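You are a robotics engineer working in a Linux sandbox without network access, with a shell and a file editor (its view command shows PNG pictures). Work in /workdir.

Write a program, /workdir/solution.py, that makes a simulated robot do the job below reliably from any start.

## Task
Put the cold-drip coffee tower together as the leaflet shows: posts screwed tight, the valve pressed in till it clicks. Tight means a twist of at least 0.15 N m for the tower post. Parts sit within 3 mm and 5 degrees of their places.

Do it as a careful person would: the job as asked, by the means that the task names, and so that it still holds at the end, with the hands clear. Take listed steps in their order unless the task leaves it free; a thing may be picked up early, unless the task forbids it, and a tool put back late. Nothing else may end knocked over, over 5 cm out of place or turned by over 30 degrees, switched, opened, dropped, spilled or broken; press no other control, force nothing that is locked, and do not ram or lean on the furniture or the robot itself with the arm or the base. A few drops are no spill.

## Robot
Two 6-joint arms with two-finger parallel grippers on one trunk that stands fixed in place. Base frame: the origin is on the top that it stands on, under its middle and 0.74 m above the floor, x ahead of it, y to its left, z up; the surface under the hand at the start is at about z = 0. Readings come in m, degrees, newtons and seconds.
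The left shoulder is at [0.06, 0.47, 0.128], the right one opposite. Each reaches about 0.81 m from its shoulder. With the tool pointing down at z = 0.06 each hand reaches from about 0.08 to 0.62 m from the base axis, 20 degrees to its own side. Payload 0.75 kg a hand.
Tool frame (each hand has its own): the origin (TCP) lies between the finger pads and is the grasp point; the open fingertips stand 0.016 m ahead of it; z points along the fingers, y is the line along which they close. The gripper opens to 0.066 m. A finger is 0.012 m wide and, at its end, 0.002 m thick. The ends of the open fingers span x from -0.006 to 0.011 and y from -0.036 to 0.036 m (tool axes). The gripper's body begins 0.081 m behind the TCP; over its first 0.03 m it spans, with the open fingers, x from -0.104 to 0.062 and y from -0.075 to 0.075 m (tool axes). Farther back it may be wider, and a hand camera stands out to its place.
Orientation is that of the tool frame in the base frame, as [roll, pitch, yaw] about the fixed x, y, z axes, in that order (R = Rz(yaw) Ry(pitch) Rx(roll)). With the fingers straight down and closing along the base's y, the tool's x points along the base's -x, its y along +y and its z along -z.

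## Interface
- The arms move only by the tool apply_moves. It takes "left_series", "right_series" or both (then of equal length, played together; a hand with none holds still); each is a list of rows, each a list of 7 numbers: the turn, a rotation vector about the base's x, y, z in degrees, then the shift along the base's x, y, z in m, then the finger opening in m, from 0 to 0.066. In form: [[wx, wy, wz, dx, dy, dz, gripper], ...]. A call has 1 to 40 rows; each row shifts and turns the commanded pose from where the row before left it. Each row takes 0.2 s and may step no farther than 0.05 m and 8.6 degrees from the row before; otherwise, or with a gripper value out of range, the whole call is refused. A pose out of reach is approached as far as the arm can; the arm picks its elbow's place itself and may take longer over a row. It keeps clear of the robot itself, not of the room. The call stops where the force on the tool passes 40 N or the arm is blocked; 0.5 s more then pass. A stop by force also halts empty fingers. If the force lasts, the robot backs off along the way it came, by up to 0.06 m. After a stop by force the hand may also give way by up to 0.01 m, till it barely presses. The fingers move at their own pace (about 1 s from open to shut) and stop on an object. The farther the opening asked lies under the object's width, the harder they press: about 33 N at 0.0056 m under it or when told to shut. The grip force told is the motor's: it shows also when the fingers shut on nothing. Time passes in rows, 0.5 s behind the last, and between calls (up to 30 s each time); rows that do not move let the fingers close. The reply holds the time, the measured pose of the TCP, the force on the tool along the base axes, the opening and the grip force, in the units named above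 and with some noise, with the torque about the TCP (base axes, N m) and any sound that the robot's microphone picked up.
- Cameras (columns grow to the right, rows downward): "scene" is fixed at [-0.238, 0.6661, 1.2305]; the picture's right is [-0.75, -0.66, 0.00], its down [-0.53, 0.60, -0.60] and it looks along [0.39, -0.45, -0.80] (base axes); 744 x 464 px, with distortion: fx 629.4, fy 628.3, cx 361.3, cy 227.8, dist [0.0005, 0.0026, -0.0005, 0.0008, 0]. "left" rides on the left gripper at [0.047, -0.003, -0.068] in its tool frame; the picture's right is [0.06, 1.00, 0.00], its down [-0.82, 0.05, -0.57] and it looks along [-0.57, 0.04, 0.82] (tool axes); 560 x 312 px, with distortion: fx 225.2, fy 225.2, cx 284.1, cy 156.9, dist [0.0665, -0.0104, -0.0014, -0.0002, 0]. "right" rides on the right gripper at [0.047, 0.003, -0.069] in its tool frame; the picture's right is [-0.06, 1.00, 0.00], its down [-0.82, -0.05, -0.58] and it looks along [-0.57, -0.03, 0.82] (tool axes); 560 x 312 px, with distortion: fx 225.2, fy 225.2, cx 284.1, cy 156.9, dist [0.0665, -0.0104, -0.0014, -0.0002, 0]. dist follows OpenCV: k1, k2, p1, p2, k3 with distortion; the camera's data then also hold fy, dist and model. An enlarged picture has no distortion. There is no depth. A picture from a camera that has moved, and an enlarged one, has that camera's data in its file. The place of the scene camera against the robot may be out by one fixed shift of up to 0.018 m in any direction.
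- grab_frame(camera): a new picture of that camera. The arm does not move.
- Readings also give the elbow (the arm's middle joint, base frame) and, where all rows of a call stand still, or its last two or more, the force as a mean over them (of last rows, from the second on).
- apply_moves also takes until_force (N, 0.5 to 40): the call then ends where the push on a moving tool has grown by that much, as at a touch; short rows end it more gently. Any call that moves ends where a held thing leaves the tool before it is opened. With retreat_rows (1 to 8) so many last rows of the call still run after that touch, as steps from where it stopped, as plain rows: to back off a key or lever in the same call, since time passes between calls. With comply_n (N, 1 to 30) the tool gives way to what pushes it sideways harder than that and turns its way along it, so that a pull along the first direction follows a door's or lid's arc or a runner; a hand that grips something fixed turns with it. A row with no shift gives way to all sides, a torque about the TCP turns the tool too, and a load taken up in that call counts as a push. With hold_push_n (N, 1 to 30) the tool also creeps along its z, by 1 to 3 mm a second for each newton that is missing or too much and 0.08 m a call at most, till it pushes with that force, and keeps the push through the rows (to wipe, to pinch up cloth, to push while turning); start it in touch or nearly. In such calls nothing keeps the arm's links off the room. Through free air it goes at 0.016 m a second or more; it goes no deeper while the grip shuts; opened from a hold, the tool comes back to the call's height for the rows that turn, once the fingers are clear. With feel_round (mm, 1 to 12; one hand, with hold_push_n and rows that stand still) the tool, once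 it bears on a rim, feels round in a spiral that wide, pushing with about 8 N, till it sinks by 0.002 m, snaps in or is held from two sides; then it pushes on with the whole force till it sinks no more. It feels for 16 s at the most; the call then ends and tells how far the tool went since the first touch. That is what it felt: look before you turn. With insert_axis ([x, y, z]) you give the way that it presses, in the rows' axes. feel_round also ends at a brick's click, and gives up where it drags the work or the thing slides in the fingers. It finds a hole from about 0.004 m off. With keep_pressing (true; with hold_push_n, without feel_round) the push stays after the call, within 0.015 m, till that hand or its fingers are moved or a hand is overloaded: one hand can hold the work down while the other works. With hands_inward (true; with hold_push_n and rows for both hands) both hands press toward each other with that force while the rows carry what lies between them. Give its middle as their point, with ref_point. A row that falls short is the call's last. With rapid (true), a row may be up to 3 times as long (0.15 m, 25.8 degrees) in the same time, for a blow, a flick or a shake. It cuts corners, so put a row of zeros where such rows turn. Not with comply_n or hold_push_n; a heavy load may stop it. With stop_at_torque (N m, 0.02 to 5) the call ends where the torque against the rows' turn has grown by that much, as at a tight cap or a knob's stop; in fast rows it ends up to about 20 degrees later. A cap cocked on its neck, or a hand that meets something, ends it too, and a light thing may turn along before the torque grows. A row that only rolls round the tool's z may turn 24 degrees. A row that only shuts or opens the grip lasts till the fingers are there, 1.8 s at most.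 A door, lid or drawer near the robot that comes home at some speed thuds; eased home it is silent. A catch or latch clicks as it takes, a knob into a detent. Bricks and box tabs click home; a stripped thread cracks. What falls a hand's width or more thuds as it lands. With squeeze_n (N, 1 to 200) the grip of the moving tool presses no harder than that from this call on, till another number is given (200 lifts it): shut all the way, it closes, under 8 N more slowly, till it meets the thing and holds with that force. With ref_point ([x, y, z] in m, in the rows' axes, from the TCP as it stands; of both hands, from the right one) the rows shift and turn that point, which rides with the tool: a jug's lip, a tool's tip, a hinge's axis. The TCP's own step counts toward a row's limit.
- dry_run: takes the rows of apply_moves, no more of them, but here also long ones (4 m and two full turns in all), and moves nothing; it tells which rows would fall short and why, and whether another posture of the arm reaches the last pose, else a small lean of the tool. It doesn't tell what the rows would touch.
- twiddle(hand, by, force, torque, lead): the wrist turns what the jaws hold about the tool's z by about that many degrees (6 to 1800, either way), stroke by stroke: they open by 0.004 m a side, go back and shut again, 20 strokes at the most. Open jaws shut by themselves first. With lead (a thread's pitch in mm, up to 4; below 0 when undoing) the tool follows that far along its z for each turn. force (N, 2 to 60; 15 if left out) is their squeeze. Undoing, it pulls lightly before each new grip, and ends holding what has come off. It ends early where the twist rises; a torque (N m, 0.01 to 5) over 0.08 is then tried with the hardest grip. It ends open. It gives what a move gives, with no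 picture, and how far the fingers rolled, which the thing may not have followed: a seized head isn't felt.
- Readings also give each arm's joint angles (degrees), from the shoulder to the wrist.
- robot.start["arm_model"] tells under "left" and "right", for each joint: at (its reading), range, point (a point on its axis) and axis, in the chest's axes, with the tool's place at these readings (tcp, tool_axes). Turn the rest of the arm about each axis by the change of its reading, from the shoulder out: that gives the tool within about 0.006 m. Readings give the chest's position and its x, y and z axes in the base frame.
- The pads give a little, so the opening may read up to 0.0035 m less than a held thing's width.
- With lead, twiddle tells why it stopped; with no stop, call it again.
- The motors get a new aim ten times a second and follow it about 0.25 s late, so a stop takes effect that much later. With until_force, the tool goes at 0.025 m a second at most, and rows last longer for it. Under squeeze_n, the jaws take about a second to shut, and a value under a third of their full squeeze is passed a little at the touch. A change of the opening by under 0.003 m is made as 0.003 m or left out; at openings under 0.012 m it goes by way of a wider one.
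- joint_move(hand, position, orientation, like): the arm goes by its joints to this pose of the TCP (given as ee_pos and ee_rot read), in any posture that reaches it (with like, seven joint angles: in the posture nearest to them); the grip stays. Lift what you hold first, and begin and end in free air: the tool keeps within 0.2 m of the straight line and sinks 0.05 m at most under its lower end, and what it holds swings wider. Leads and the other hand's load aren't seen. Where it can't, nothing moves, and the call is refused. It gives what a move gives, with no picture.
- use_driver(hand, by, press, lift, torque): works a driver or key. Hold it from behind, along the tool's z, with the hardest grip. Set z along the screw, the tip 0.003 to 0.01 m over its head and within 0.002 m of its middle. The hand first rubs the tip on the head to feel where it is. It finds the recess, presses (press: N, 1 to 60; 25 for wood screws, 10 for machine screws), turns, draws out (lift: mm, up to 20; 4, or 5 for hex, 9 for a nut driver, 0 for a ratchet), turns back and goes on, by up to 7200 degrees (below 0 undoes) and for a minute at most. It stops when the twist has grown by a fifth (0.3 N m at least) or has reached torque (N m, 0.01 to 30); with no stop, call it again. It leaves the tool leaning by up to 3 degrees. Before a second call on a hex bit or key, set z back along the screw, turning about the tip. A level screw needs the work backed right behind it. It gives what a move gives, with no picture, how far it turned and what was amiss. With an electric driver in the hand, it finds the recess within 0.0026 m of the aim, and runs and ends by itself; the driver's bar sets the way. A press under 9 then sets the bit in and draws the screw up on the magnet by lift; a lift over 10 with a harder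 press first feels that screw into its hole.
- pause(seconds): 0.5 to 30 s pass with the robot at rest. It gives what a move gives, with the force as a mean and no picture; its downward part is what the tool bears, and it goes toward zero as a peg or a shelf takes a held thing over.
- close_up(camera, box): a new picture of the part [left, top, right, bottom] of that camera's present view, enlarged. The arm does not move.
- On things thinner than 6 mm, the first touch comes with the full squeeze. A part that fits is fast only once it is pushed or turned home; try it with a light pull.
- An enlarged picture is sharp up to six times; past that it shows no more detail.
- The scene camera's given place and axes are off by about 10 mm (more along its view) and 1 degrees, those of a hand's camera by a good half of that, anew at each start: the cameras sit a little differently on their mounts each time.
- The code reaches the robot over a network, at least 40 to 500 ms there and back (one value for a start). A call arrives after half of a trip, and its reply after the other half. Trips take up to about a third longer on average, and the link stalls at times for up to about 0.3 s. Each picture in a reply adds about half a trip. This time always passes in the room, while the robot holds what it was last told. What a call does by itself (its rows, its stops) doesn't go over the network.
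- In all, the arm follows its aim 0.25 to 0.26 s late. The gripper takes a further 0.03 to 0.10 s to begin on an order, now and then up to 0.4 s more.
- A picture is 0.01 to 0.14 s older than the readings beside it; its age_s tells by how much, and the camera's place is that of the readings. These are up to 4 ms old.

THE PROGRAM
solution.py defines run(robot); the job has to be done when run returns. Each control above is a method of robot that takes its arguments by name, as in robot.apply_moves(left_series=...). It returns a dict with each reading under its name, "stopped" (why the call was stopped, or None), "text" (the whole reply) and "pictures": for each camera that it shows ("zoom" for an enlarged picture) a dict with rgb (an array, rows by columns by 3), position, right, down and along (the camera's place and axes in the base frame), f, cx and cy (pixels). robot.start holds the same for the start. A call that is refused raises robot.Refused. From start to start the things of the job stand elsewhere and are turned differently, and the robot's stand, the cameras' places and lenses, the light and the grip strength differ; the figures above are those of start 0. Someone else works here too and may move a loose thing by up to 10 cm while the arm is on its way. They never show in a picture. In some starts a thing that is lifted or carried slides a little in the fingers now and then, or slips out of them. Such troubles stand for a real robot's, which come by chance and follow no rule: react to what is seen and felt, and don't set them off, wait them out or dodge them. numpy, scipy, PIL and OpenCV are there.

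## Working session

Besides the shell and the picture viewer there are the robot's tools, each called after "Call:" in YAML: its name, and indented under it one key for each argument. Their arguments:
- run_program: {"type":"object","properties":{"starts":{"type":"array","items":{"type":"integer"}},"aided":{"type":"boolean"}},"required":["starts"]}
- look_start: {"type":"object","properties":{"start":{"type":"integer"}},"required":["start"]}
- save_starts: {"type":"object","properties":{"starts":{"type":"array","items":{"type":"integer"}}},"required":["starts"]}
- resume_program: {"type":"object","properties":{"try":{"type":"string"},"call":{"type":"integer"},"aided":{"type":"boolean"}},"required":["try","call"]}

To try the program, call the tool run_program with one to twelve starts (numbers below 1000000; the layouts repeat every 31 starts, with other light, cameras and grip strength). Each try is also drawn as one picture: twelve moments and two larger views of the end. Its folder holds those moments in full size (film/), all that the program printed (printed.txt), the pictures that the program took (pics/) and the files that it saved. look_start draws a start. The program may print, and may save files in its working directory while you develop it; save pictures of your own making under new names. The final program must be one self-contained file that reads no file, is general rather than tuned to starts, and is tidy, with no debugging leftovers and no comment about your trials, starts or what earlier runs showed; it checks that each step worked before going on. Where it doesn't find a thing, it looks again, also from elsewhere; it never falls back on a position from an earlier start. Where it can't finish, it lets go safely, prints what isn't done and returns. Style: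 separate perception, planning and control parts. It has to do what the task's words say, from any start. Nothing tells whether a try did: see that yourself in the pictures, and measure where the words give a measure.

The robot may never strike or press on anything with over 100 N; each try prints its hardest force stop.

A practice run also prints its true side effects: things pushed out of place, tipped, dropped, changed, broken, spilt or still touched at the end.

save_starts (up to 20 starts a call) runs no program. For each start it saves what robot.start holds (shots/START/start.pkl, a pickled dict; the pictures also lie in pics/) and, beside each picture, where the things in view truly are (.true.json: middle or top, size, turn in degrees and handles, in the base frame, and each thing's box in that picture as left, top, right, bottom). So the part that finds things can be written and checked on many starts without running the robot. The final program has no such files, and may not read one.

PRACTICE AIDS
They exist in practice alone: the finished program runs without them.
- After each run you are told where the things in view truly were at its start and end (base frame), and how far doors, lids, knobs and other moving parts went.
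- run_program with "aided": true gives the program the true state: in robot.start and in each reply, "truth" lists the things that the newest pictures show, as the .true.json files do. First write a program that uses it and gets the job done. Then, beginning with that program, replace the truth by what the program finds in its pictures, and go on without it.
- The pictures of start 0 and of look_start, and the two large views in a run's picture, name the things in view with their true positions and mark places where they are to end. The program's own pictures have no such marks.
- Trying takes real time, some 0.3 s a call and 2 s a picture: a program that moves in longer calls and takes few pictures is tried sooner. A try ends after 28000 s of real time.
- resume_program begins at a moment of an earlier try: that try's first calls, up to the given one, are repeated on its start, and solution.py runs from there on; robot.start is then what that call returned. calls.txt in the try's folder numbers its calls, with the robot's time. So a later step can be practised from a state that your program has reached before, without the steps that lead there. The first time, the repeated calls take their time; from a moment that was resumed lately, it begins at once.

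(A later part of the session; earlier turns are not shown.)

```bash
cd /workdir && cat src/75_hand.py
```

```text
class Hand:
    """One arm at work: it moves by the world's calibration and keeps the world up to date."""
    IN_GRIP = np.array([2 * MM, 0.7 * MM, 2 * MM, 2 * DEG, 4 * DEG, 2 * DEG])
    NUDGED = doubt(1.5, 1.5, 1, 1.5)
    TOUCH, HARD_PUSH = 8.0, 34.0
    TIGHT = 0.2
    SHUT = 3 * MM
    TRIALS = np.array([(0, 0), (0, 0), (2, 0), (-1, 1.7), (-1, -1.7), (1.5, 2.6), (-3, 0), (1.5, -2.6)]) * MM

    def __init__(self, world, name):
        self.world, self.name = world, name
        self.arm, self.flaws = Arm(world.link, name), world.flaws[name]
        self.grasp = None
        self.parking = at_waist(FOLDED[1], 0)

    @property
    def tool(self):
        return self.world.tool(self.name)

    @property
    def held(self):
        return self.world.held_by(self.name)

    @property
    def parked(self):
        return np.abs(self.arm.q - self.parking).max() < 3 * DEG

    def room(self, *but, caution=1):
        return Room(self.world, self.name, but, caution=caution)

    # Moving

    def travel(self, q, margin=20 * MM):
        """Goes to a posture by a free path; where there is none that keeps the margin, by a closer and slower one."""
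        room, load = self.room(), self.held and (self.held.shape, self.held.local)
        for share in (1, 0.55, 0.25):
            if (path := route(room, self.arm.q, q, self.arm.opening, load, share * margin)) is not None:
                return self.arm.follow(path, 0.05 + 0.15 * share)
        raise Trouble(f"the {self.name} arm has no free path")

    def travel_to(self, tool):
        self.travel(self.flaws.readings(tool))

    def glide(self, tool, speed=0.06, free=True):
        """Moves the tool in a straight line."""
        nudge = nudge_between(self.tool, tool)
        count = int(max(length(nudge[:3]) / 0.015, length(nudge[3:]) / (5 * DEG))) + 1
        self.follow(nudged_many(self.tool, np.outer(np.arange(1, count + 1) / count, nudge)), speed, free)

    def follow(self, tools, speed, free):
        q = self.flaws.readings(tools)
        steps = np.abs(np.diff(q, axis=0, prepend=self.arm.q[None]))
        if not np.all((q > JOINT_RANGE[:, 0]) & (q < JOINT_RANGE[:, 1]) & (steps < 60 * DEG)):
            raise Trouble(f"the {self.name} arm can't go straight on")
        self.arm.follow([q], speed, free)

    def settle(self, tool, within=0.7 * MM):
        """Glides to a pose and corrects what is left over."""
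        for _ in range(5):
            self.glide(tool)
            error = nudge_between(self.tool, tool)
            if length(error[:2]) < within and abs(error[Z]) < 2.5 * MM and length(error[3:]) < 0.5 * DEG:
                return

    def rise(self, height):
        """Goes straight up, by the height or as far as the arm reaches."""
        tools = shift(z=np.linspace(height, 0, 8, endpoint=False)) @ self.tool
        within_reach = tools[np.isfinite(strain(self.flaws.readings(tools)))]
        if len(within_reach):
            self.glide(within_reach[0], 0.08)

    def swing(self, axis, angle, start=None):
        """Turns the hand about the z of a pose, from where it is or should be."""
        start = self.tool if start is None else start
        if length(nudge_between(axis @ turn(Y, np.pi), start, True)[3:]) < 3 * DEG:
            self.arm.roll(-angle)
        else:
            spins = np.linspace(0, angle, int(abs(angle) / (4 * DEG)) + 2)[1:]
            self.follow(axis @ turn(Z, spins) @ inverse(axis) @ start, 0.2, False)

    def park(self):
        if not self.parked:
            self.travel(self.parking)

    def recover(self):
        """Gets the hand clear after a trouble; a thing that has left the fingers counts as lost."""
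        if self.arm.grip == 0:
            self.arm.set_grip(0)
            if self.held and self.arm.opening < self.SHUT:
                self.world.lose(self.held)
            elif not self.held and self.arm.opening > self.SHUT:
                self.arm.set_grip(self.arm.opening + 0.01)
        if self.tool[Z, 3] < 0.36 and not self.parked:
            self.rise(0.05)

    # Looking

    def look(self, *things, around=()):
        """Looks at the things past the fingertips; returns the shot and the verdicts."""
        tips = carry(self.tool, np.array([[0, -0.5, 0], [0, 0.5, 0]]) * (self.arm.opening + 0.02) + FINGERTIP * UP)
        return self.world.look(self.name, things, [tips, *around])

    def look_from_afar(self, target, distance, seen_from, points=None, steepness=58):
        """Photographs the target from a posture unlike those listed, and lists that too; None if there is none."""
        world, other = self.world, OTHER_HAND[self.name]
        blockers = [(thing.shape, world.pose(thing)) for thing in world.placed()
                    if thing.shape.distance(carry(inverse(world.pose(thing)), target[None]))[0] > 0.03]
        blockers += FIXTURES + arm_shapes(world.links(other), world.link.opening(other))
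        q = viewpoint(self.room(), target, distance, steepness, blockers, seen_from)
        if q is None:
            return None
        self.travel(q, Room.FAR)
        if self.arm.opening < 0.05:
            self.arm.set_grip(FULLY_OPEN)
        seen_from.append(q)
        return world.photograph(self.name, points)

    def look_on(self, thing, support):
        """Looks from the side at a thing that the other hand holds over its support, and makes way again."""
        world, pose = self.world, self.world.pose(thing)
        points = carry(pose, np.vstack([thing.shape.skin, 0.06 * np.eye(3), -0.06 * np.eye(3)]))
        if shot := self.look_from_afar(pose[:3, 3], 0.24, [], points, steepness=30):
            world.review(shot, [support, thing])
        self.park()
        return [shot] if shot else []

    # Taking and letting go

    def sight(self, thing):
        """Makes sure that a thing is still where it was; else it counts as lost."""
        world = self.world
        world.loosen_on_table(world.root(thing), 1.5 if thing.seated else 4)
        shot, _ = self.look(thing)
        if thing.seated and not world.verify([shot], thing.bearer):
            world.verify([shot, world.look("scene", world.tower(thing))[0]], thing.bearer)
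        verdict = world.observe(shot, thing)
        if verdict is None:
            verdict = world.look("scene", [thing])[1][thing]
        if not verdict and not world.look_harder([shot], thing, self.NUDGED):
            world.lose(thing)
            raise Trouble(f"the {thing.shape.name} is not where it was")
        return shot

    def reach(self, thing, grasp, pose):
        """Brings the open fingers round a thing, looking again and again on the way. `pose` gives the thing's spin."""
        def pinching():
            return nudged(pose, nudge_between(pose, self.world.pose(thing), thing.shape.round)) @ grasp.tool

        self.arm.set_grip(grasp.opening)
        standoffs = pinching() @ shift(z=-STANDOFF * np.array([2.4, 2, 1.6, 1.3, 1]))
        self.travel_to(standoffs[np.argmin(np.maximum(self.room().cost(standoffs, grasp.opening), 0.2))])
        self.world.observe_fingers(self.sight(thing))
        self.settle(pinching() @ shift(z=-STANDOFF), 1.5 * MM)
        self.sight(thing)
        room = self.room(thing, caution=0.5)
        if not np.isfinite(way_costs(room, pinching()[None], grasp.opening, True)[0]):
            if not np.isfinite(way_costs(room, pinching()[None], grasp.release, True)[0]):
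                raise Trouble(f"there is no room to take the {thing.shape.name} this way")
            self.arm.set_grip(grasp.release)
        self.settle(pinching() @ shift(z=-0.016))
        if self.look(thing)[1][thing] is False:
            self.sight(thing)
        for within in (3.5 * MM, 5 * MM):
            self.glide(pinching(), 0.04, free=False)
            if self.arm.push > self.TOUCH:
                break
            if length(nudge_between(self.tool, pinching())[:3]) < within:
                return
        self.glide(self.tool @ shift(z=-STANDOFF))
        raise Trouble(f"the fingers met something on the way to the {thing.shape.name}")

    def take(self, thing, grasp):
        world = self.world
        self.reach(thing, grasp, levelled(thing.shape, world.pose(thing)))
        self.pinch(thing, grasp)
        pose = world.pose(thing)
        aside = carry(inverse(self.tool) @ pose, grasp.point[None])[0, Y]
        world.assume(thing, shift(*-aside * self.tool[:3, Y]) @ pose, self.IN_GRIP, self.name, grasp.point)
        self.grasp = grasp

    def pinch(self, thing, grasp):
        opening = self.arm.grip
        self.arm.set_grip(0)
        if not self.has(grasp):
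            self.arm.set_grip(opening)
            self.glide(self.tool @ shift(z=-STANDOFF))
            raise Trouble(f"the fingers missed the {thing.shape.name}")

    def has(self, grasp):
        return -4.5 * MM < self.arm.opening - grasp.width < 2 * MM

    def inspect(self):
        """Finds out how the held thing lies in the fingers now; returns the shots that it took."""
        world, thing = self.world, self.held
        if self.arm.opening < self.SHUT:
            raise Trouble(f"the {thing.shape.name} has slipped out")
        world.loosen(thing, self.IN_GRIP)
        shots, verdicts = [], []
        for look in (lambda: self.look(thing), lambda: world.look("scene", [thing])):
            shot, verdict = look()
            shots.append(shot)
            verdicts.append(verdict[thing])
            if verdict[thing] or world.look_harder([shot], thing, self.IN_GRIP):
                return shots
        if False in verdicts or not self.has(self.grasp):
            raise Trouble(f"the {thing.shape.name} can't be made out in the hand")
        return shots

    def let_go(self):
        thing = self.held
        self.arm.set_grip(max(self.grasp.release, self.arm.opening + 6 * MM))
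        self.world.assume_loose(thing, self.world.pose(thing), 6, spin=6)
        self.rise(0.05)

    # Setting down

    def aim(self, goal, height):
        """The tool pose that brings the held thing to a height over its goal."""
        pose = self.world.pose(self.held)
        nudge = nudge_between(pose, shift(z=height) @ goal, self.held.shape.round)
        return nudged(pose, nudge) @ inverse(self.held.local)

    def height_over(self, goal):
        return self.world.pose(self.held)[Z, 3] - goal[Z, 3]

    def bring(self, seat, overhead):
        """Carries the held thing to well over its seat; returns the height at which it is to be let go."""
        world, thing = self.world, self.held
        for goal in placements(self.room(caution=0.4), thing, self.grasp, seat.pose(world), seat)[:4]:
            heights = np.linspace(max(overhead - goal[Z, 3], seat.depth + 0.02), seat.depth + 0.01, 8)
            tools = shift(z=heights) @ goal @ inverse(thing.local)
            try:
                self.travel_to(tools[np.argmin(np.maximum(strain(self.flaws.readings(tools)), 1))])
            except Interrupted:
                raise
            except Trouble:
                continue
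            return goal[Z, 3] - seat.pose(world)[Z, 3]
        raise Trouble(f"the {thing.shape.name} can't be set down as it is held")

    def insert(self, seat, drop, helper):
        """Lines the held thing up with its seat and lowers it.

        Where it catches, the helping hand looks on, and it is tried again, also a little to the side.
        """
        world, thing, tower = self.world, self.held, self.world.root(seat.support)
        self.inspect()
        if self.height_over(seat.pose(world)) > seat.depth + 0.03:
            self.glide(self.aim(seat.pose(world), self.height_over(seat.pose(world))))
        for trial, aside in enumerate(self.TRIALS):
            self.glide(self.aim(seat.pose(world), seat.depth + 8 * MM))
            shots = [*self.inspect(), world.look("scene", [thing, seat.support])[0]]
            if trial % 3 == 1 or not world.verify(shots, seat.support):
                shots += helper.look_on(thing, seat.support)
            if world.verify(shots, seat.support) is False:
                raise Trouble("the tower is not where it was")
            goal = shift(*aside) @ seat.pose(world)
            self.settle(self.aim(goal, seat.depth + 3 * MM), 0.5 * MM)
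            self.lower(goal, seat.depth, drop or -seat.proud - 0.015)
            self.inspect()
            if seat.takes(world, thing, drop):
                if thing.shape.round and not (drop or seat.proud):
                    self.glide(self.aim(goal, self.height_over(goal) + 0.3 * MM), 0.03, free=False)
                return
            self.rise(seat.depth + 4 * MM - self.height_over(goal))
            world.loosen_on_table(tower, 1.5)
        raise Trouble(f"the {thing.shape.name} doesn't go into its place")

    def put_down(self, rest):
        """Sets the held thing on the table, by feel."""
        self.bring(replace(rest, drops=(0, 4 * MM, 8 * MM)), 0.07)
        self.settle(self.aim(rest.local, 0.03), 2 * MM)
        self.lower(rest.local, 0, -0.02)
        self.let_go()

    def lower(self, goal, depth, until):
        """Lowers the held thing in short steps, till it is at this height or something bears it."""
        wanted = self.height_over(goal)
        while wanted > until:
            wanted = max(wanted - (8 * MM if 10 * MM < wanted < depth - 4 * MM else 3 * MM), until)
            self.glide(self.aim(goal, wanted), 0.03, free=False)
            if self.arm.push > self.TOUCH:
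                return

    # Fastening

    def screw(self, post, stroke):
        """Turns a post down, stroke by stroke, till its thread has run out and the wrist has felt it tight."""
        def axis():
            return shift(*self.world.pose(post)[:3, 3])

        self.reach(post, stroke.entry, axis())
        self.glide(axis() @ stroke.grasp.tool)
        lean, limit = stroke.grasp.lean * DEG, max(post.turned, THREAD) + 400 * DEG
        spin, firm = 0.0, 0
        while post.turned < THREAD + 70 * DEG + lean or (firm < 2 and post.turned < limit):
            self.swing(axis(), stroke.back - spin, axis() @ turn(Z, spin) @ stroke.grasp.tool)
            self.world.loosen(post, doubt(0.2, 1, 0.2, 1))
            self.sight(post)
            self.settle(axis() @ turn(Z, stroke.back) @ stroke.grasp.tool)
            self.pinch(post, stroke.grasp)
            sweep = min(stroke.sweep, max(THREAD - post.turned, 0) + 45 * DEG)
            firm += self.wind(post, axis(), sweep, self.TIGHT * np.cos(lean))
            spin = stroke.back - sweep
            self.arm.set_grip(stroke.grasp.opening)
        self.swing(axis(), -spin, axis() @ turn(Z, spin) @ stroke.grasp.tool)
        self.glide(axis() @ stroke.entry.tool)
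        self.glide(self.tool @ shift(z=-STANDOFF))
        if not firm:
            raise Trouble("the post doesn't get tight")

    def wind(self, post, axis, sweep, tight):
        """Turns a pinched post, briskly while it runs free; tells whether it was felt to be tight."""
        firm = False
        while sweep > 0:
            piece = min(sweep, np.clip(THREAD - 40 * DEG - post.turned, 15 * DEG, 110 * DEG))
            self.swing(axis, -piece)
            sweep, post.turned = sweep - piece, post.turned + piece
            firm |= post.turned > THREAD - 45 * DEG and self.arm.twist > tight
        return firm

    def press(self, thing, tool):
        """Presses on a thing with the shut fingers at this pose, ever harder, till a click is heard."""
        link, before = self.world.link, self.world.centre(thing)
        self.arm.set_grip(0)
        self.travel_to(shift(z=0.03) @ tool)
        self.world.loosen(thing, doubt(1, 1.5, 1, 1))
        self.sight(thing)
        tool = shift(*self.world.centre(thing) - before) @ tool
        self.settle(shift(z=0.014) @ tool)
        self.glide(shift(z=0.006) @ tool, 0.03, free=False)
        clicks, depth = link.clicks, -0.004
        while link.clicks == clicks and self.arm.push < self.HARD_PUSH and depth < 0.07:
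            self.arm.strain_toward(self.flaws.readings(shift(z=-depth) @ tool))
            depth += np.interp(self.arm.push, (15, self.HARD_PUSH), (2.5 * MM, 1 * MM))
        self.rise(0.04)
```

```bash
cd /workdir && cat src/80_task.py
```

```text
# ======================================================================================
# TASK
# ======================================================================================

@dataclass(frozen=True)
class Step:
    """A line of the leaflet, in millimetres: a part goes onto its support, and in by `depth`."""
    shape: Shape
    support: Shape
    at: tuple
    depth: float
    drops: tuple = (0,)
    fastening: float = 0    # how much of the way is made by screwing or pressing
    twist: float = 0        # the degrees by which it is started on its thread


STEPS = [
    Step(CARAFE, BASE, (0, 0, 24), 6),
    Step(FUNNEL, CARAFE, (0, 0, 65), 7),
    Step(DARK_SHELF, BASE, (0, 0, 124), 22),
    *(Step(POST, BASE, (x, y, 136), 10, fastening=5, twist=30) for x, y in STUDS),
    Step(CUP, DARK_SHELF, (0, 0, -6), 18),
    Step(STONE, CUP, (0, 0, 21.5), 52.5, (0, 4, 8, 13, 18)),
    Step(DISH, CUP, (0, 0, 67), 7),
    Step(PALE_SHELF, BASE, (0, 0, 222), 14),
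    Step(VALVE, PALE_SHELF, (0, 0, -12), 24, fastening=3),
    Step(FLASK, VALVE, (0, 0, 29), 11),
    Step(LID, FLASK, (0, 0, 72), 8),
]
FURNITURE = [LEAFLET, RACK, BLOCK]


class Scout:
    """Gets to know the table, and finds again what has moved."""
    SWEEP = [(0.3, 0), (0.3, -0.3), (0.5, 0), (0.5, -0.3), (0.15, -0.2), (0.3, 0.25), (0.15, 0.2), (0.55, 0.2), (0.3, -0.5)]

    def __init__(self, world, hands):
        self.world, self.hands = world, hands

    def turn_of(self, name):
        """Gets the other arm out of the way, and returns the named hand."""
        self.hands[OTHER_HAND[name]].park()
        return self.hands[name]

    def fold_arms(self):
        eye = self.world.mount("scene")[:3, 3]
        points = np.array(list(itertools.product(np.linspace(0.1, 0.55, 8), np.linspace(-0.5, 0.4, 12), (0, 0.1))))
        for hand in self.hands.values():
            hand.parking = parking(hand.name, eye, points, 1.0 + 3 * (np.abs(points[:, Y]) < 0.15))[0]
            hand.arm.take_over()
            hand.arm.follow([at_waist(FOLDED[0], hand.arm.q[WAIST]), hand.parking], 0.2)

    def survey(self, base):
        """Finds all things, and calibrates the arms and the cameras on them."""
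        world = self.world
        self.fold_arms()
        shots = [world.panorama()]
        world.find(shots, [base])
        world.find(shots)
        if not base.known:
            self.search()
        if not base.known:
            raise Trouble("the base can't be found")
        for hand in self.hands.values():
            inward = -1 if hand.name == "left" else 1
            targets = [(carry(world.pose(base), 0.06 * UP[None])[0], 0.3)] * 3
            targets += [(SHOULDERS[hand.name] * [1, 1, 0] + turn(Z, inward * waist * DEG)[:3, X] * 0.34, 0.38)
                        for waist in (80, 45, 5)]
            seen_from = []
            for target, distance in targets:
                if shot := self.turn_of(hand.name).look_from_afar(target, distance, seen_from):
                    shots.append(shot)
                    world.observe_fingers(shot)
                    world.review(shot, [base])
                    world.estimate.solve(1)
        world.confirm(shots)
        world.find(shots[:0:-1] + shots[:1])
        for thing in self.loose_parts():
            if thing.shape.round and not world.stands_flat(thing):
                self.study(thing)
        world.estimate.solve()

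    def study(self, thing):
        """Looks at a newly found thing from several sides, and forgets it if that doesn't bear it out."""
        world = self.world
        shots = [world.photograph("scene", carry(world.pose(thing), thing.shape.skin))]
        shots += self.views(world.centre(thing), 0.27, 2)
        if thing.shape.round:
            world.reconsider(shots, thing)
        world.confirm(shots, [thing])

    def views(self, target, distance, count, points=None):
        """Shots of a place by the empty hands, the nearer hand first, each from a new posture."""
        for name in sorted(HANDS, key=lambda name: length(SHOULDERS[name] - target)):
            seen_from = []
            while count and len(seen_from) < 2 and not self.hands[name].held:
                if not (shot := self.turn_of(name).look_from_afar(target, distance, seen_from, points)):
                    break
                count -= 1
                yield shot

    def loose_parts(self):
        return [thing for thing in self.world.placed() if thing.bearer is None and thing.shape not in FURNITURE]

    def missing(self):
        return [thing for thing in self.world.lost() if thing.shape not in FURNITURE]

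    def take_stock(self):
        """Checks from the scene camera that the loose parts are still where they were."""
        world = self.world
        for hand in self.hands.values():
            if not hand.held:
                hand.park()
        for thing in self.loose_parts():
            world.loosen_on_table(thing, 2)
        shot = world.panorama()
        for thing, verdict in world.review(shot).items():
            if thing.shape is BASE:
                if world.verify([shot], thing) is False:
                    world.lose(thing)
            elif verdict is False and thing.bearer is None:
                world.loosen_on_table(thing, 8)
                if world.look("scene", [thing])[1][thing] is False:
                    world.lose(thing)

    def _searching_views(self):
        for hand in self.hands.values():
            hand.park()
        places = [thing.last_seen * [1, 1, 0] for thing in self.missing() if thing.last_seen is not None]
        for place in places:
            yield self.world.photograph("scene", place + 0.13 * np.array(list(itertools.product((-1, 1), (-1, 1), (0, 1)))))
        yield self.world.panorama()
        for place in places:
            yield from self.views(place, 0.3, 2)
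        colours = [thing.shape.colour for thing in self.missing()]
        for place in [self.world.centre(thing) for thing in self.loose_parts() if thing.shape.colour in colours]:
            yield from self.views(place, 0.25, 1)
        for place in self.SWEEP:
            yield from self.views(np.array([*place, 0]), 0.3, 1)

    def search(self):
        """Looks for the missing parts: where they were last seen, at the parts that look alike, then all over."""
        world, views = self.world, self._searching_views()
        while self.missing() and (shot := next(views, None)):
            if shot.name in HANDS:
                world.confirm([shot], [thing for thing in self.loose_parts() if thing.shape is not BASE])
            wanted = self.missing()
            world.find([shot])
            for thing in wanted:
                if thing.known:
                    self.study(thing)


class Builder:
    """Puts the tower together, step by step."""
    ATTEMPTS = 9

    def __init__(self, robot):
        self.world = World(Link(robot), [BASE, *FURNITURE, *(step.shape for step in STEPS)])
        self.hands = {name: Hand(self.world, name) for name in HANDS}
        self.scout = Scout(self.world, self.hands)
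        self.base = self.world.things[0]
        self.parts = {}         # the thing that was chosen for each step
        self.done = []
        self.failures = []      # the errands that went wrong
        self.goes = []          # the hands that have tried to fasten the present part
        self.errand = None

    def room_of(self, name, *but):
        return Room(self.world, name, but, self.hands[OTHER_HAND[name]].parking)

    def loaded_hand(self):
        return next((hand for hand in self.hands.values() if hand.held), None)

    def seat_of(self, step):
        support = next(thing for thing in self.world.things if thing.shape is step.support)
        return Seat(support, shift(*np.array(step.at) * MM + step.fastening * MM * UP), (step.depth - step.fastening) * MM,
                    tuple(drop * MM for drop in step.drops), step.twist * DEG, step.fastening * MM)

    def build(self):
        self.scout.survey(self.base)
        for step in STEPS:
            self.install(step)
            self.done.append(step)

    def install(self, step):
        """Works at a step till it is done; each attempt goes on from how things are then."""
        self.world.link.clicks, self.goes = 0, []
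        for attempt in range(self.ATTEMPTS):
            try:
                self.world.sum_up()
                if attempt:
                    self.recover(step)
                if self.is_placed(step) or self.place(step):
                    return self.fasten(step) if step.fastening else None
            except Exception as trouble:
                print(f"{step.shape.name}: {trouble}")
                self.failures += [self.errand] if self.errand else []
        raise Trouble(f"the {step.shape.name} could not be put in its place")

    def is_placed(self, step):
        return step in self.parts and self.parts[step].seated

    def recover(self, step):
        """Gets the hands clear and looks how things are."""
        for hand in self.hands.values():
            hand.recover()
        self.scout.take_stock()
        thing, seat = self.parts.get(step), self.seat_of(step)
        if thing and not thing.known and self.base.known:
            last_seen = thing.last_seen
            if length((last_seen - seat.pose(self.world)[:3, 3])[:2]) < 0.04 and not self.check(thing, seat):
                thing.last_seen = last_seen

    def place(self, step):
        """Brings the step's part to its seat, or only to a better place on the table; tells which."""
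        world, hand = self.world, self.loaded_hand()
        if not hand or not self.base.known:
            self.scout.search()
        if not self.base.known:
            raise Trouble("the base can't be found")
        if not hand:
            hand = self.fetch(step)
        elif self.failures.count(self.errand) > 1:
            self.put_down(step, self.failures.count(self.errand) - 2)
            return False
        thing, seat = self.errand.thing, self.errand.seat
        if not seat.support:
            hand.put_down(seat)
            return False
        world.loosen_on_table(self.base, 1)
        hand.insert(seat, hand.bring(seat, self.overhead()), self.hands[OTHER_HAND[hand.name]])
        if seat.twist:
            hand.swing(shift(*seat.pose(world)[:3, 3]), -seat.twist)
            thing.turned = seat.twist
        hand.let_go()
        if not self.check(thing, seat, hand):
            raise Trouble(f"the {step.shape.name} has not stayed in its place")
        return True

    def fetch(self, step):
        """Picks up a part for the step; returns the hand that holds it."""
        self.errand, seat = None, self.seat_of(step)
        things = [thing for thing in self.scout.loose_parts() if thing.shape is step.shape]
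        if not things:
            raise Trouble(f"the {step.shape.name} can't be found")
        errands = [Dispatcher(self.world, {name: self.room_of(name, thing) for name in HANDS}, step.shape, seat)
                   .errand(thing, self.failures) for thing in things]
        errand = min(errands, key=lambda errand: errand.cost)
        if not np.isfinite(errand.cost):
            raise Trouble(f"no hand can bring the {step.shape.name} to its place")
        self.errand, self.parts[step] = errand, errand.thing
        hand = self.scout.turn_of(errand.hand)
        hand.take(errand.thing, errand.grasp)
        hand.rise(0.04)
        hand.inspect()
        return hand

    def put_down(self, step, attempt):
        """Sets the held part down on the table, at another place with each attempt."""
        hand = self.loaded_hand()
        rooms = {name: self.room_of(name, hand.held) for name in HANDS}
        ways = Dispatcher(self.world, rooms, step.shape, self.seat_of(step)).ways_down(hand.held, hand.grasp)
        if not ways:
            raise Trouble(f"there is no place to put the {step.shape.name} down")
        hand.put_down(ways[attempt % len(ways)])

    def overhead(self):
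        return max(self.world.pose(thing)[Z, 3] + thing.shape.height for thing in self.world.tower(self.base)) + 0.015

    def check(self, thing, seat, hand=None):
        """Looks whether a thing is in its seat. If not, it counts as loose from here on, or as lost."""
        world, shots = self.world, []
        usual = doubt(1.5, 2 + seat.proud / MM / 2, 2.5, 1.5)

        def expect():
            world.assume(thing, shift(z=-seat.proud / 2) @ seat.pose(world), usual, seat.support)

        expect()
        shots += [hand.look(thing)[0]] if hand else []
        shots.append(world.look("scene", [thing])[0])
        more = self.scout.views(world.centre(thing), 0.22, 3, carry(world.pose(thing), thing.shape.skin))
        while True:
            seen = any([world.observe(shot, thing) for shot in shots]) or world.look_harder(shots, thing, usual)
            if seen and seat.takes(world, thing):
                break
            if not (shot := next(more, None)):
                world.assume_loose(thing, world.pose(thing), 3)
                verdicts = [world.observe(shot, thing) for shot in shots]
                if verdicts.count(True) <= max(verdicts.count(False), 1):
                    world.disown(thing)
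                return False
            expect()
            world.review(shot)
            shots.insert(0, shot)
        if not seat.proud:
            world.assume(thing, seat.pose(world), doubt(0.7, 0.3, 0.3, 0.4), seat.support)
            for shot in shots:
                world.observe(shot, thing)
        return True

    def fasten(self, step):
        """Screws or presses the step's part home, and checks that it is."""
        world, thing, seat = self.world, self.parts[step], self.seat_of(step)
        self.errand = None
        hand = self.screw(thing) if step.shape is POST else self.press(thing)
        world.loosen_on_table(self.base, 2)
        if not self.check(thing, seat, hand):
            raise Trouble(f"the {step.shape.name} has come out of its place")
        home = shift(z=-seat.proud) @ seat.pose(world)
        if world.pose(thing)[Z, 3] - home[Z, 3] > 3 * MM:
            raise Trouble(f"the {step.shape.name} is not home")
        world.assume(thing, home, doubt(0.3, 0.3, 0.3, 0.4), seat.support)

    def screw(self, post):
        axis = shift(*self.world.pose(post)[:3, 3])
        strokes = {name: best_stroke(self.room_of(name), axis) for name in HANDS}
        hand = self.hand_for("turn the post", {name: stroke.cost for name, stroke in strokes.items()})
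        hand.screw(post, strokes[hand.name])
        return hand

    def press(self, valve):
        if self.world.link.clicks:
            return None
        floor = carry(self.world.pose(valve), 29 * MM * UP[None])[0]
        pokes = {name: best_poke(self.room_of(name), floor) for name in HANDS}
        hand = self.hand_for("press the valve", {name: cost for name, (cost, _) in pokes.items()})
        hand.press(valve, pokes[hand.name][1])
        if not self.world.link.clicks:
            raise Trouble("the valve has not clicked")
        return hand

    def hand_for(self, work, costs):
        """The hand for which some work is easiest; one that has had a go at it already counts for less."""
        name = min(HANDS, key=lambda name: costs[name] + self.goes.count(name))
        if not np.isfinite(costs[name]):
            raise Trouble(f"no hand can {work}")
        self.goes.append(name)
        return self.scout.turn_of(name)

    def finish(self):
        """Lets go of what is still held, and gets the hands clear."""
        for hand, attempt in itertools.product(self.hands.values(), range(3)):
            try:
                if hand.held or not hand.parked:
                    hand.recover()
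                if hand.held:
                    self.put_down(STEPS[len(self.done)], attempt)
                hand.park()
            except Exception as trouble:
                print(f"{hand.name} hand: {trouble}")


def run(robot):
    builder = Builder(robot)
    try:
        builder.build()
    except Exception as trouble:
        print(f"Stopped: {trouble}.")
    builder.finish()
    left = [step.shape.name for step in STEPS if step not in builder.done]
    print("Not done: " + ", ".join(left) + "." if left else "The tower is built.")
```

```bash
cd /workdir && cat src/45_world.py src/70_control.py
```

```text
def camera_pose(picture):
    left, _, right = np.linalg.svd(np.column_stack([picture["right"], picture["down"], picture["along"]]))
    return frame(left @ right, picture["position"])


def doubt(along, up, lean, spin):
    """A doubt about a pose, from millimetres along and across a level face and degrees of lean and spin."""
    return np.array([along * MM, along * MM, up * MM, lean * DEG, lean * DEG, spin * DEG])


class Camera:
    """A camera's mount, on the stand or on a hand, and its lens."""

    def __init__(self, name, link, estimate):
        picture = link.reading["pictures"][name]
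        self.lens = View(picture)
        self.white = self.lens.white
        self.mount = camera_pose(picture)
        if name in HANDS:
            self.mount = inverse(link.tool(name)) @ self.mount
        self.unknown = estimate.unknown(doubt(4.5, 7, 0.45, 0.45) if name in HANDS else doubt(13, 13, 0.9, 0.9))

    def box_round(self, points):
        """The part of the camera's view that shows the points (camera axes), in the view's proportions."""
        size = self.lens.size
        pixels = self.lens.project(points[points[:, Z] > 0.02]).clip(0, size)
        if len(pixels) == 0:
            return [0, 0, *size.tolist()]
        half = size / 2 * np.clip(1.15 * np.max(np.ptp(pixels, axis=0) / size), 1 / 6, 1)
        middle = np.clip((pixels.min(axis=0) + pixels.max(axis=0)) / 2, half, size - half)
        return np.concatenate([middle - half, middle + half]).round().astype(int).tolist()


@dataclass(eq=False)
class Thing:
    """A thing on the table, in a hand or seated on another thing; or one whose place is not known."""
    shape: Shape
    bearer: object = None       # None for the table, a hand's name, or a Thing
    nominal: np.ndarray = None  # the pose of its pivot in the bearer's axes
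    unknown: Unknown = None
    pivot: np.ndarray = None
    last_seen: np.ndarray = None
    turned: float = 0.0         # how far it has been screwed on

    @property
    def known(self):
        return self.nominal is not None

    @property
    def seated(self):
        return isinstance(self.bearer, Thing)

    def place_on(self, parent):
        return Place(Place(parent, self.nominal, self.unknown), shift(*-self.pivot))

    @property
    def local(self):
        return self.place_on(None).pose


@dataclass(eq=False)
class Shot:
    """A view, with the places that the camera and the hands had when it was taken."""
    name: str
    view: View
    camera: Place
    stances: dict
    openings: dict
    verdicts: dict = field(default_factory=dict)


class World:
    """What is known of the things and of the robot's own flaws, and the means to find out more."""
    SLACK = np.diag(doubt(0.4, 0.4, 0.3, 0.3)) ** 2
    GATE = 45

    def __init__(self, link, shapes):
        self.link, self.estimate = link, Estimate()
        self.flaws = {hand: Flaws(hand, self.estimate) for hand in HANDS}
        self.cameras = {name: Camera(name, link, self.estimate) for name in ("scene", *HANDS)}
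        self.finger_errors = {hand: self.estimate.unknown(doubt(0.5, 1.2, 0.5, 0.5)) for hand in HANDS}
        self.things = [Thing(shape) for shape in shapes]
        self._stances = {}

    # Where things are

    def links(self, hand):
        return self.flaws[hand].links(self.link.joints(hand))

    def tool(self, hand):
        return self.links(hand)[-1]

    def mount(self, name):
        return nudged(self.cameras[name].mount, self.cameras[name].unknown.value)

    def pose(self, thing):
        """The pose of a thing, a hand or (for None) the table."""
        if isinstance(thing, Thing):
            return self.pose(thing.bearer) @ thing.local
        return self.tool(thing) if thing else np.eye(4)

    def centre(self, thing):
        return carry(self.pose(thing), thing.shape.centre[None])[0]

    def held_by(self, hand):
        return next((thing for thing in self.things if thing.bearer == hand), None)

    def root(self, thing):
        return self.root(thing.bearer) if thing.seated else thing

    def tower(self, thing):
        """All that stands on the same foot as the thing."""
        return [other for other in self.things if self.root(other) is self.root(thing)]

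    def placed(self):
        return [thing for thing in self.things if self.root(thing).known]

    def lost(self):
        return [thing for thing in self.things if not thing.known]

    def assume(self, thing, pose, how_far, bearer=None, pivot=None):
        """Starts afresh on a thing's place: near this pose, borne by the bearer, turning about the pivot."""
        thing.bearer, thing.pivot = bearer, thing.shape.centre if pivot is None else pivot
        thing.nominal = inverse(self.pose(bearer)) @ pose @ shift(*thing.pivot)
        thing.unknown = self.estimate.unknown(how_far)

    def assume_loose(self, thing, pose, along, spin=3):
        """As `assume`, for a thing that stands flat on the table or else lies some other way."""
        upright = tilt_of(pose) < 7 * DEG and abs(pose[Z, 3]) < 10 * MM
        if thing.shape is BASE or (upright and thing.shape not in (DARK_SHELF, PALE_SHELF)):
            flat = shift(*pose[:2, 3]) @ turn(Z, np.arctan2(pose[Y, X], pose[X, X]))
            self.assume(thing, flat, doubt(along, 0.15, 0.08, spin), pivot=np.zeros(3))
        else:
            self.assume(thing, pose, doubt(along, min(along, 8), min(along, 6), max(spin, min(along, 6))))

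    def loosen(self, thing, how_far):
        """Allows for a thing having moved a little on its bearer."""
        self.assume(thing, self.pose(thing), how_far, thing.bearer, thing.pivot)

    def loosen_on_table(self, thing, along):
        """Allows for a thing having been pushed by some millimetres."""
        if self.stands_flat(thing):
            self.assume_loose(thing, self.pose(thing), along, spin=0.5 * along)
        else:
            self.loosen(thing, doubt(along, 0.75 * along, 0.75 * along, 0.75 * along))

    def stands_flat(self, thing):
        pose = self.pose(thing)
        return thing.bearer is None and tilt_of(pose) < 1 * DEG and abs(pose[Z, 3]) < 2 * MM

    def lose(self, thing):
        thing.last_seen = self.centre(thing)
        thing.bearer = thing.nominal = None

    def sum_up(self):
        """Closes the account of the shots so far; they can't be read again."""
        unknowns = [camera.unknown for camera in self.cameras.values()] + list(self.finger_errors.values())
        unknowns += [unknown for flaws in self.flaws.values() for unknown in (flaws.foot.unknown, flaws.offsets)]
        self.estimate.sum_up(unknowns + [thing.unknown for thing in self.things if thing.known])
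        self._stances = {}

    # Taking pictures

    def photograph(self, name, points=None):
        """A close-up round the points (base frame), or of all that the camera sees."""
        camera = self.cameras[name]
        to_camera = inverse(self.pose(name if name in HANDS else None) @ self.mount(name))
        box = camera.box_round(np.zeros((0, 3)) if points is None else carry(to_camera, points))
        return self._shot(name, self.link.close_up(name, box))

    def panorama(self):
        """The whole work area as the scene camera sees it, put together from close-ups."""
        lens, pose = self.cameras["scene"].lens, self.mount("scene")
        corners = np.array(list(itertools.product(*WORK_AREA.T, (0, 0.12))))
        pixels = lens.project(carry(inverse(pose), corners)).clip(0, lens.size)
        low, span = pixels.min(axis=0), np.ptp(pixels, axis=0)
        magnification = 950 * length(pose[:3, 3] - corners.mean(axis=0)) / lens.focal
        counts = np.ceil(span * magnification / lens.size - 0.25).clip(1).astype(int)
        tile = np.minimum(lens.size * (np.max(span / counts / lens.size) + 0.01), lens.size)
        starts = np.linspace(low, low + span - tile, counts.max()).clip(0, lens.size - tile)
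        starts = [np.linspace(starts[0, k], starts[-1, k], counts[k]) for k in (X, Y)]
        boxes = [np.concatenate([start, start + tile]).astype(int).tolist() for start in itertools.product(*starts)]
        return self._shot("scene", mosaic([self.link.close_up("scene", box) for box in boxes]))

    def _shot(self, name, picture):
        for hand in HANDS:
            q = self.link.joints(hand)
            if hand not in self._stances or np.abs(q - self._stances[hand].q).max() > 0.2 * DEG:
                self._stances[hand] = Stance(self.flaws[hand], q, self.estimate)
        camera, view = self.cameras[name], View(picture)
        place = Place(self._stances.get(name), camera.mount, camera.unknown)
        view.balance(place.pose, camera.white)
        camera.white = view.white
        return Shot(name, view, place, dict(self._stances), {hand: self.link.opening(hand) for hand in HANDS})

    def _place(self, thing, shot):
        if isinstance(thing, Thing):
            return thing.place_on(self._place(thing.bearer, shot))
        return shot.stances.get(thing)

    def surroundings(self, shot, but=None):
        """The robot and the known things as shapes and poses in the shot's camera axes."""
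        items = FIXTURES + [(thing.shape, self._place(thing, shot).pose) for thing in self.placed() if thing is not but]
        for hand, stance in shot.stances.items():
            shapes = arm_shapes(self.flaws[hand].links(stance.q), shot.openings[hand])
            items += shapes[-2:] if hand == shot.name else shapes
        to_camera = inverse(shot.camera.pose)
        return [(shape, to_camera @ pose) for shape, pose in items]

    # Reading pictures

    def observe(self, shot, thing):
        """True if the shot shows the thing where it is expected, False if not, None if it can't tell."""
        question = thing.unknown, self.root(thing).unknown
        if not shot.verdicts.get(question):
            shot.verdicts[question] = self._observe(shot, thing)
        return shot.verdicts[question]

    def _observe(self, shot, thing):
        place, shape = self._place(thing, shot), thing.shape
        guess, spread = self.estimate.expect(shot.camera, place)
        points = carry(guess, shape.skin)
        if shot.view.shows(points).mean() < 0.2 or shot.view.focal * shape.radius < 13 * length(points[0]):
            return None
        everything = self.surroundings(shot, thing)
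        opaque = [item for item in everything if not item[0].clear]
        for slack, blockers in ((1, opaque), (1, everything), (30, opaque)):
            match = match_shape(shot.view, shape, guess, spread + slack * self.SLACK, blockers)
            if match is None or match.share < 0.25:
                return None
            if match.support > 0.55 and self.estimate.add(Sighting(shot.camera, place, match, thing), self.GATE):
                return True
            if match.share < 0.55 and blockers is everything:
                return None
        return False

    def review(self, shot, first=()):
        """Observes all known things, the given ones first and the largest next; returns the verdicts."""
        things = sorted(self.placed(), key=lambda thing: (thing not in first, thing.shape.clear, -thing.shape.radius))
        furniture = (LEAFLET, RACK, BLOCK)
        return {thing: self.observe(shot, thing) for thing in things if thing.shape not in furniture}

    def look(self, name, things, around=()):
        """Takes a close-up of the things and of the points around, and reviews it."""
        points = np.vstack([carry(self.pose(thing), thing.shape.skin) for thing in things] + list(around))
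        shot = self.photograph(name, points)
        return shot, self.review(shot, things)

    def look_harder(self, shots, thing, usual):
        """Searches the shots ever farther round a thing's place, beyond the usual doubt; True if it is seen."""
        for times in (2.5, 6):
            self.loosen(thing, usual * times)
            if any([self.observe(shot, thing) for shot in shots]):
                return True
        self.loosen(thing, usual)
        return False

    def verify(self, shots, support):
        """Like `observe`, for the tower that a support is part of; one that has been pushed a little is followed."""
        verdict = self._observe_tower(shots, support)
        for along in (4, 12, 1.5):
            if verdict is False:
                self.loosen_on_table(self.root(support), along)
                verdict = bool(self._observe_tower(shots, support))
        return verdict

    def _observe_tower(self, shots, support):
        parts = sorted(self.tower(support), key=lambda part: (part.shape.clear, -part.shape.radius))
        telling = [part for part in parts if part is support or not part.shape.round]
        verdicts = {part: [self.observe(shot, part) for shot in shots] for part in parts}
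        seen = [part for part in parts if True in verdicts[part]]
        if set(seen) & set(telling) or sum(part.shape is POST for part in seen) > 1:
            return True
        return False if any(False in verdicts[part] for part in telling) else None

    def observe_fingers(self, shot):
        """Ties a hand's camera to its fingertips."""
        ends, roots = fingers(shot.openings[shot.name])
        place = Place(shot.stances[shot.name], np.eye(4), self.finger_errors[shot.name])
        guess, spread = self.estimate.expect(shot.camera, place)
        match = match_shape(shot.view, ends, guess, spread + self.SLACK, [(roots, guess)])
        return bool(match and match.support > 0.5
                    and self.estimate.add(Sighting(shot.camera, place, match, Thing(ends)), self.GATE))

    def _unexplained(self, shot):
        """The shot's view without all that the known things account for, and its camera's pose."""
        view = View(shot.view.picture)
        view.white = shot.view.white
        for shape, pose in self.surroundings(shot):
            view.claim(shape, pose)
        return view, shot.camera.pose

    def reconsider(self, shots, thing):
        """Lets the shots decide anew how a loose thing lies."""
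        pose, centre, floors = self.pose(thing), self.centre(thing), [0]
        self.disown(thing)
        for other in self.placed():
            if not other.bearer and other.shape.distance(carry(inverse(self.pose(other)), centre[None]))[0] < 0.04:
                floors += BEARERS.get(other.shape, [])
        views = [self._unexplained(shot) for shot in shots]
        self.assume_loose(thing, likeliest_pose(views, thing.shape, pose, floors), 8)

    def find(self, shots, things=None):
        """Searches the shots for the lost things, and keeps each find that the shots bear out."""
        for shot in shots:
            lost = [thing for thing in things or self.things if not thing.known]
            if not lost:
                return
            for find in identify(*self._unexplained(shot), [thing.shape for thing in lost]):
                thing = next(thing for thing in lost if thing.shape is find.shape and not thing.known)
                self.assume_loose(thing, find.pose, 15)
                if self.observe(shot, thing):
                    self.estimate.widen(thing.unknown, 5)
                self.confirm(shots, [thing])

    def confirm(self, shots, things=None):
        """Forgets the things that the shots speak against."""
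        for thing in things or self.placed():
            verdicts = [self.observe(shot, thing) for shot in shots]
            if 3 * verdicts.count(False) > verdicts.count(True):
                self.disown(thing)

    def disown(self, thing):
        """Forgets a find that turned out wrong, along with what was concluded from it."""
        self.estimate.sightings = [sighting for sighting in self.estimate.sightings
                                   if sighting.thing is not thing]
        self.lose(thing)
        self.estimate.solve(1)
# ======================================================================================
# CONTROL
# ======================================================================================

class Interrupted(Trouble):
    """The robot ended a move early."""


class Lag:
    """How far each joint stays behind its command: droop under weight, plus friction either way.

    A small Kalman filter per joint corrects both terms from every move in free air.
    """
    DROOP = np.array([0, -2.9, -0.9, 0, -9.0, 0]) * DEG
    FRICTION = np.array([0.15, 0.3, 0.36, 0.06, 0.1, 0.03]) * DEG
    LOADED_FRICTION = np.array([0, 1.45, 0, 0, 0, 0]) * DEG
    NOISE = 0.14 * DEG

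    def __init__(self, hand):
        self.hand = hand
        self.correction = np.zeros((6, 2))
        self.spread = np.array([np.diag([0.4 * DEG, 0.3 * friction + 0.02 * DEG]) ** 2 for friction in self.FRICTION])

    def at(self, q, sides):
        levers = gravity_levers(link_poses(self.hand, q))
        friction = self.FRICTION + self.LOADED_FRICTION * np.abs(levers) + self.correction[:, 1]
        return self.DROOP * levers + self.correction[:, 0] + sides * np.maximum(friction, 0)

    def learn(self, q, sides, aim, travel):
        self.spread[:, 0, 0] += (0.07 * DEG) ** 2 + (0.1 * DEG) ** 2 * min(travel / (10 * DEG), 9)
        self.spread[:, 1, 1] += (0.03 * self.FRICTION) ** 2
        weights = np.stack([np.ones(6), sides], axis=1)
        pull = np.einsum("jab,jb->ja", self.spread, weights)
        gain = pull / (np.sum(pull * weights, axis=1) + self.NOISE ** 2)[:, None]
        self.correction += gain * np.clip(aim - q - self.at(q, sides), -DEG, DEG)[:, None]
        self.spread -= gain[:, :, None] * pull[:, None, :]


class Arm:
    """Moves one arm along paths of joint readings, and works its gripper."""
    REVERSAL = 0.04 * DEG
    RANGE = JOINT_RANGE + [1.5 * DEG, -0.5 * DEG]

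    def __init__(self, link, hand):
        self.link, self.hand = link, hand
        self.lag = Lag(hand)
        self.sides = np.zeros(6)
        self.grip = FULLY_OPEN
        self.aim = self.q

    @property
    def q(self):
        return self.link.joints(self.hand)

    @property
    def opening(self):
        return self.link.opening(self.hand)

    @property
    def push(self):
        """The force with which the tool presses down; the joints' friction adds up to 5 N."""
        return self.link.reading[self.hand + "_force"][Z]

    @property
    def twist(self):
        """The torque with which the wrist rolls forward."""
        return -self.link.tool(self.hand)[:3, Z] @ self.link.reading[self.hand + "_ft_torque"]

    def take_over(self):
        """Gives the arm one absolute command, so that its commanded pose is known from here on."""
        self.aim, self.sides = self.q, np.zeros(6)
        aim = np.clip(self.q + self.lag.at(self.q, 0), *self.RANGE.T)
        tool = tool_pose(self.hand, aim)
        angles = Rotation.from_matrix(tool[:3, :3]).as_euler("xyz", degrees=True)
        self.link.call("joint_move", hand=self.hand, position=tool[:3, 3].tolist(), orientation=angles.tolist(),
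                       like=list(self.link.reading[self.hand + "_joint angles"]))
        self.aim = aim

    def follow(self, legs, speed, free=True):
        """Moves along each leg's waypoints, easing at its end. A move that may touch something is not `free`."""
        q = start = self.q
        aims = []
        for leg in legs:
            for target in self._timed(np.vstack([q, leg]), speed):
                self.sides = np.clip(self.sides + (target - q) / self.REVERSAL, -1, 1)
                aims.append(target + self.lag.at(target, self.sides))
                q = target
        self.command(aims + aims[-1:])
        if free:
            self.lag.learn(self.q, self.sides, self.aim, np.abs(q - start)[:WRIST_ROLL].max())

    def strain_toward(self, q):
        """Moves the aim on by a small step, without easing off first."""
        self.command([q + self.lag.at(q, self.sides)] * 2)

    def roll(self, angle):
        """Turns the wrist alone, which may go faster than other turns."""
        count = int(abs(angle) / (20 * DEG)) + 1
        shares = np.minimum(np.arange(1, count + 2) / count, 1)
        self.command(self.aim + np.outer(shares * angle, np.eye(6)[WRIST_ROLL]), row_turn=21 * DEG)

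        """Works the fingers, with the joints' springs slack so that the arm leans on nothing."""
        self.grip, self.sides = float(np.clip(opening, 0, FULLY_OPEN)), np.zeros(6)
        self.command([self.q + self.lag.at(self.q, self.sides)] * 3)

    def command(self, aims, row_turn=8.5 * DEG):
        """Sends one row for each aim."""
        aims = np.clip(aims, *self.RANGE.T)
        tools = tool_pose(self.hand, np.vstack([self.aim, aims]))
        rows = []
        for before, after in zip(tools, tools[1:]):
            step = nudge_between(before, after) * (not np.array_equal(before, after))
            count = int(max(length(step[:3]) / 0.049, length(step[3:]) / row_turn)) + 1
            rows += [[*(step[3:] / DEG / count).tolist(), *(step[:3] / count).tolist(), self.grip]] * count
        self.aim = aims[-1]
        for first in range(0, len(rows), 40):
            reply = self.link.call("apply_moves", **{self.hand + "_series": rows[first:first + 40]})
            if reply["stopped"] or "out of reach" in reply["text"]:
                with contextlib.suppress(Trouble):
                    self.take_over()
                raise Interrupted(reply["stopped"] or "a pose was out of reach")

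    def _timed(self, path, speed):
        """The path cut into rows of 0.2 s, starting and ending gently."""
        fine = np.vstack([path[:1]] + [np.linspace(a, b, int(np.abs(b - a).max() / (4 * DEG)) + 2)[1:]
                                       for a, b in zip(path, path[1:])])
        tools = tool_pose(self.hand, fine)
        steps = np.array([nudge_between(a, b) for a, b in zip(tools, tools[1:])])
        travel = np.max([length(steps[:, :3]), 0.3 * length(steps[:, 3:]),
                         0.25 * np.abs(np.diff(fine, axis=0)).max(axis=1)], axis=0)
        reached = np.concatenate([[0], np.cumsum(travel + 1e-9)])
        count = int(reached[-1] / (0.2 * speed)) + 1
        count += min(count - 1, 3)
        pace = np.minimum(np.minimum(np.arange(count), np.arange(count)[::-1]) + 1, 4)
        marks = reached[-1] * np.cumsum(pace) / pace.sum()
        return np.stack([np.interp(marks, reached, joint) for joint in fine.T], axis=1)


class Link:
    """The connection to the robot; it keeps the newest readings."""

    def __init__(self, robot):
        self.robot, self.reading = robot, robot.start
        self.clicks = 0

    def call(self, control, **arguments):
        try:
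            reply = getattr(self.robot, control)(**arguments)
        except self.robot.Refused as refusal:
            raise Trouble(f"{control} was refused: {refusal}") from refusal
        if "clock" in reply:
            self.reading = reply
            self.clicks += bool(re.search("heard:.*(snap|click)", reply["text"]))
        return reply

    def close_up(self, camera, box):
        return self.call("close_up", camera=camera, box=box)["pictures"]["zoom"]

    def opening(self, hand):
        return self.reading[hand + "_gripper_width"]

    def tool(self, hand):
        rotation = Rotation.from_euler("xyz", self.reading[hand + "_ee_rot"], degrees=True)
        return frame(rotation.as_matrix(), self.reading[hand + "_ee_pos"])

    def joints(self, hand):
        """The joint angles, worked out from the tool's pose, which is read more finely."""
        mirror = np.array([-1, 1, 1, -1, 1, -1]) if hand == "left" else 1
        coarse = np.delete(self.reading[hand + "_joint angles"], 2) * DEG * mirror
        fine = joints_for(hand, self.tool(hand))
        return fine if np.all(np.abs(fine - coarse) < DEG) else coarse
```

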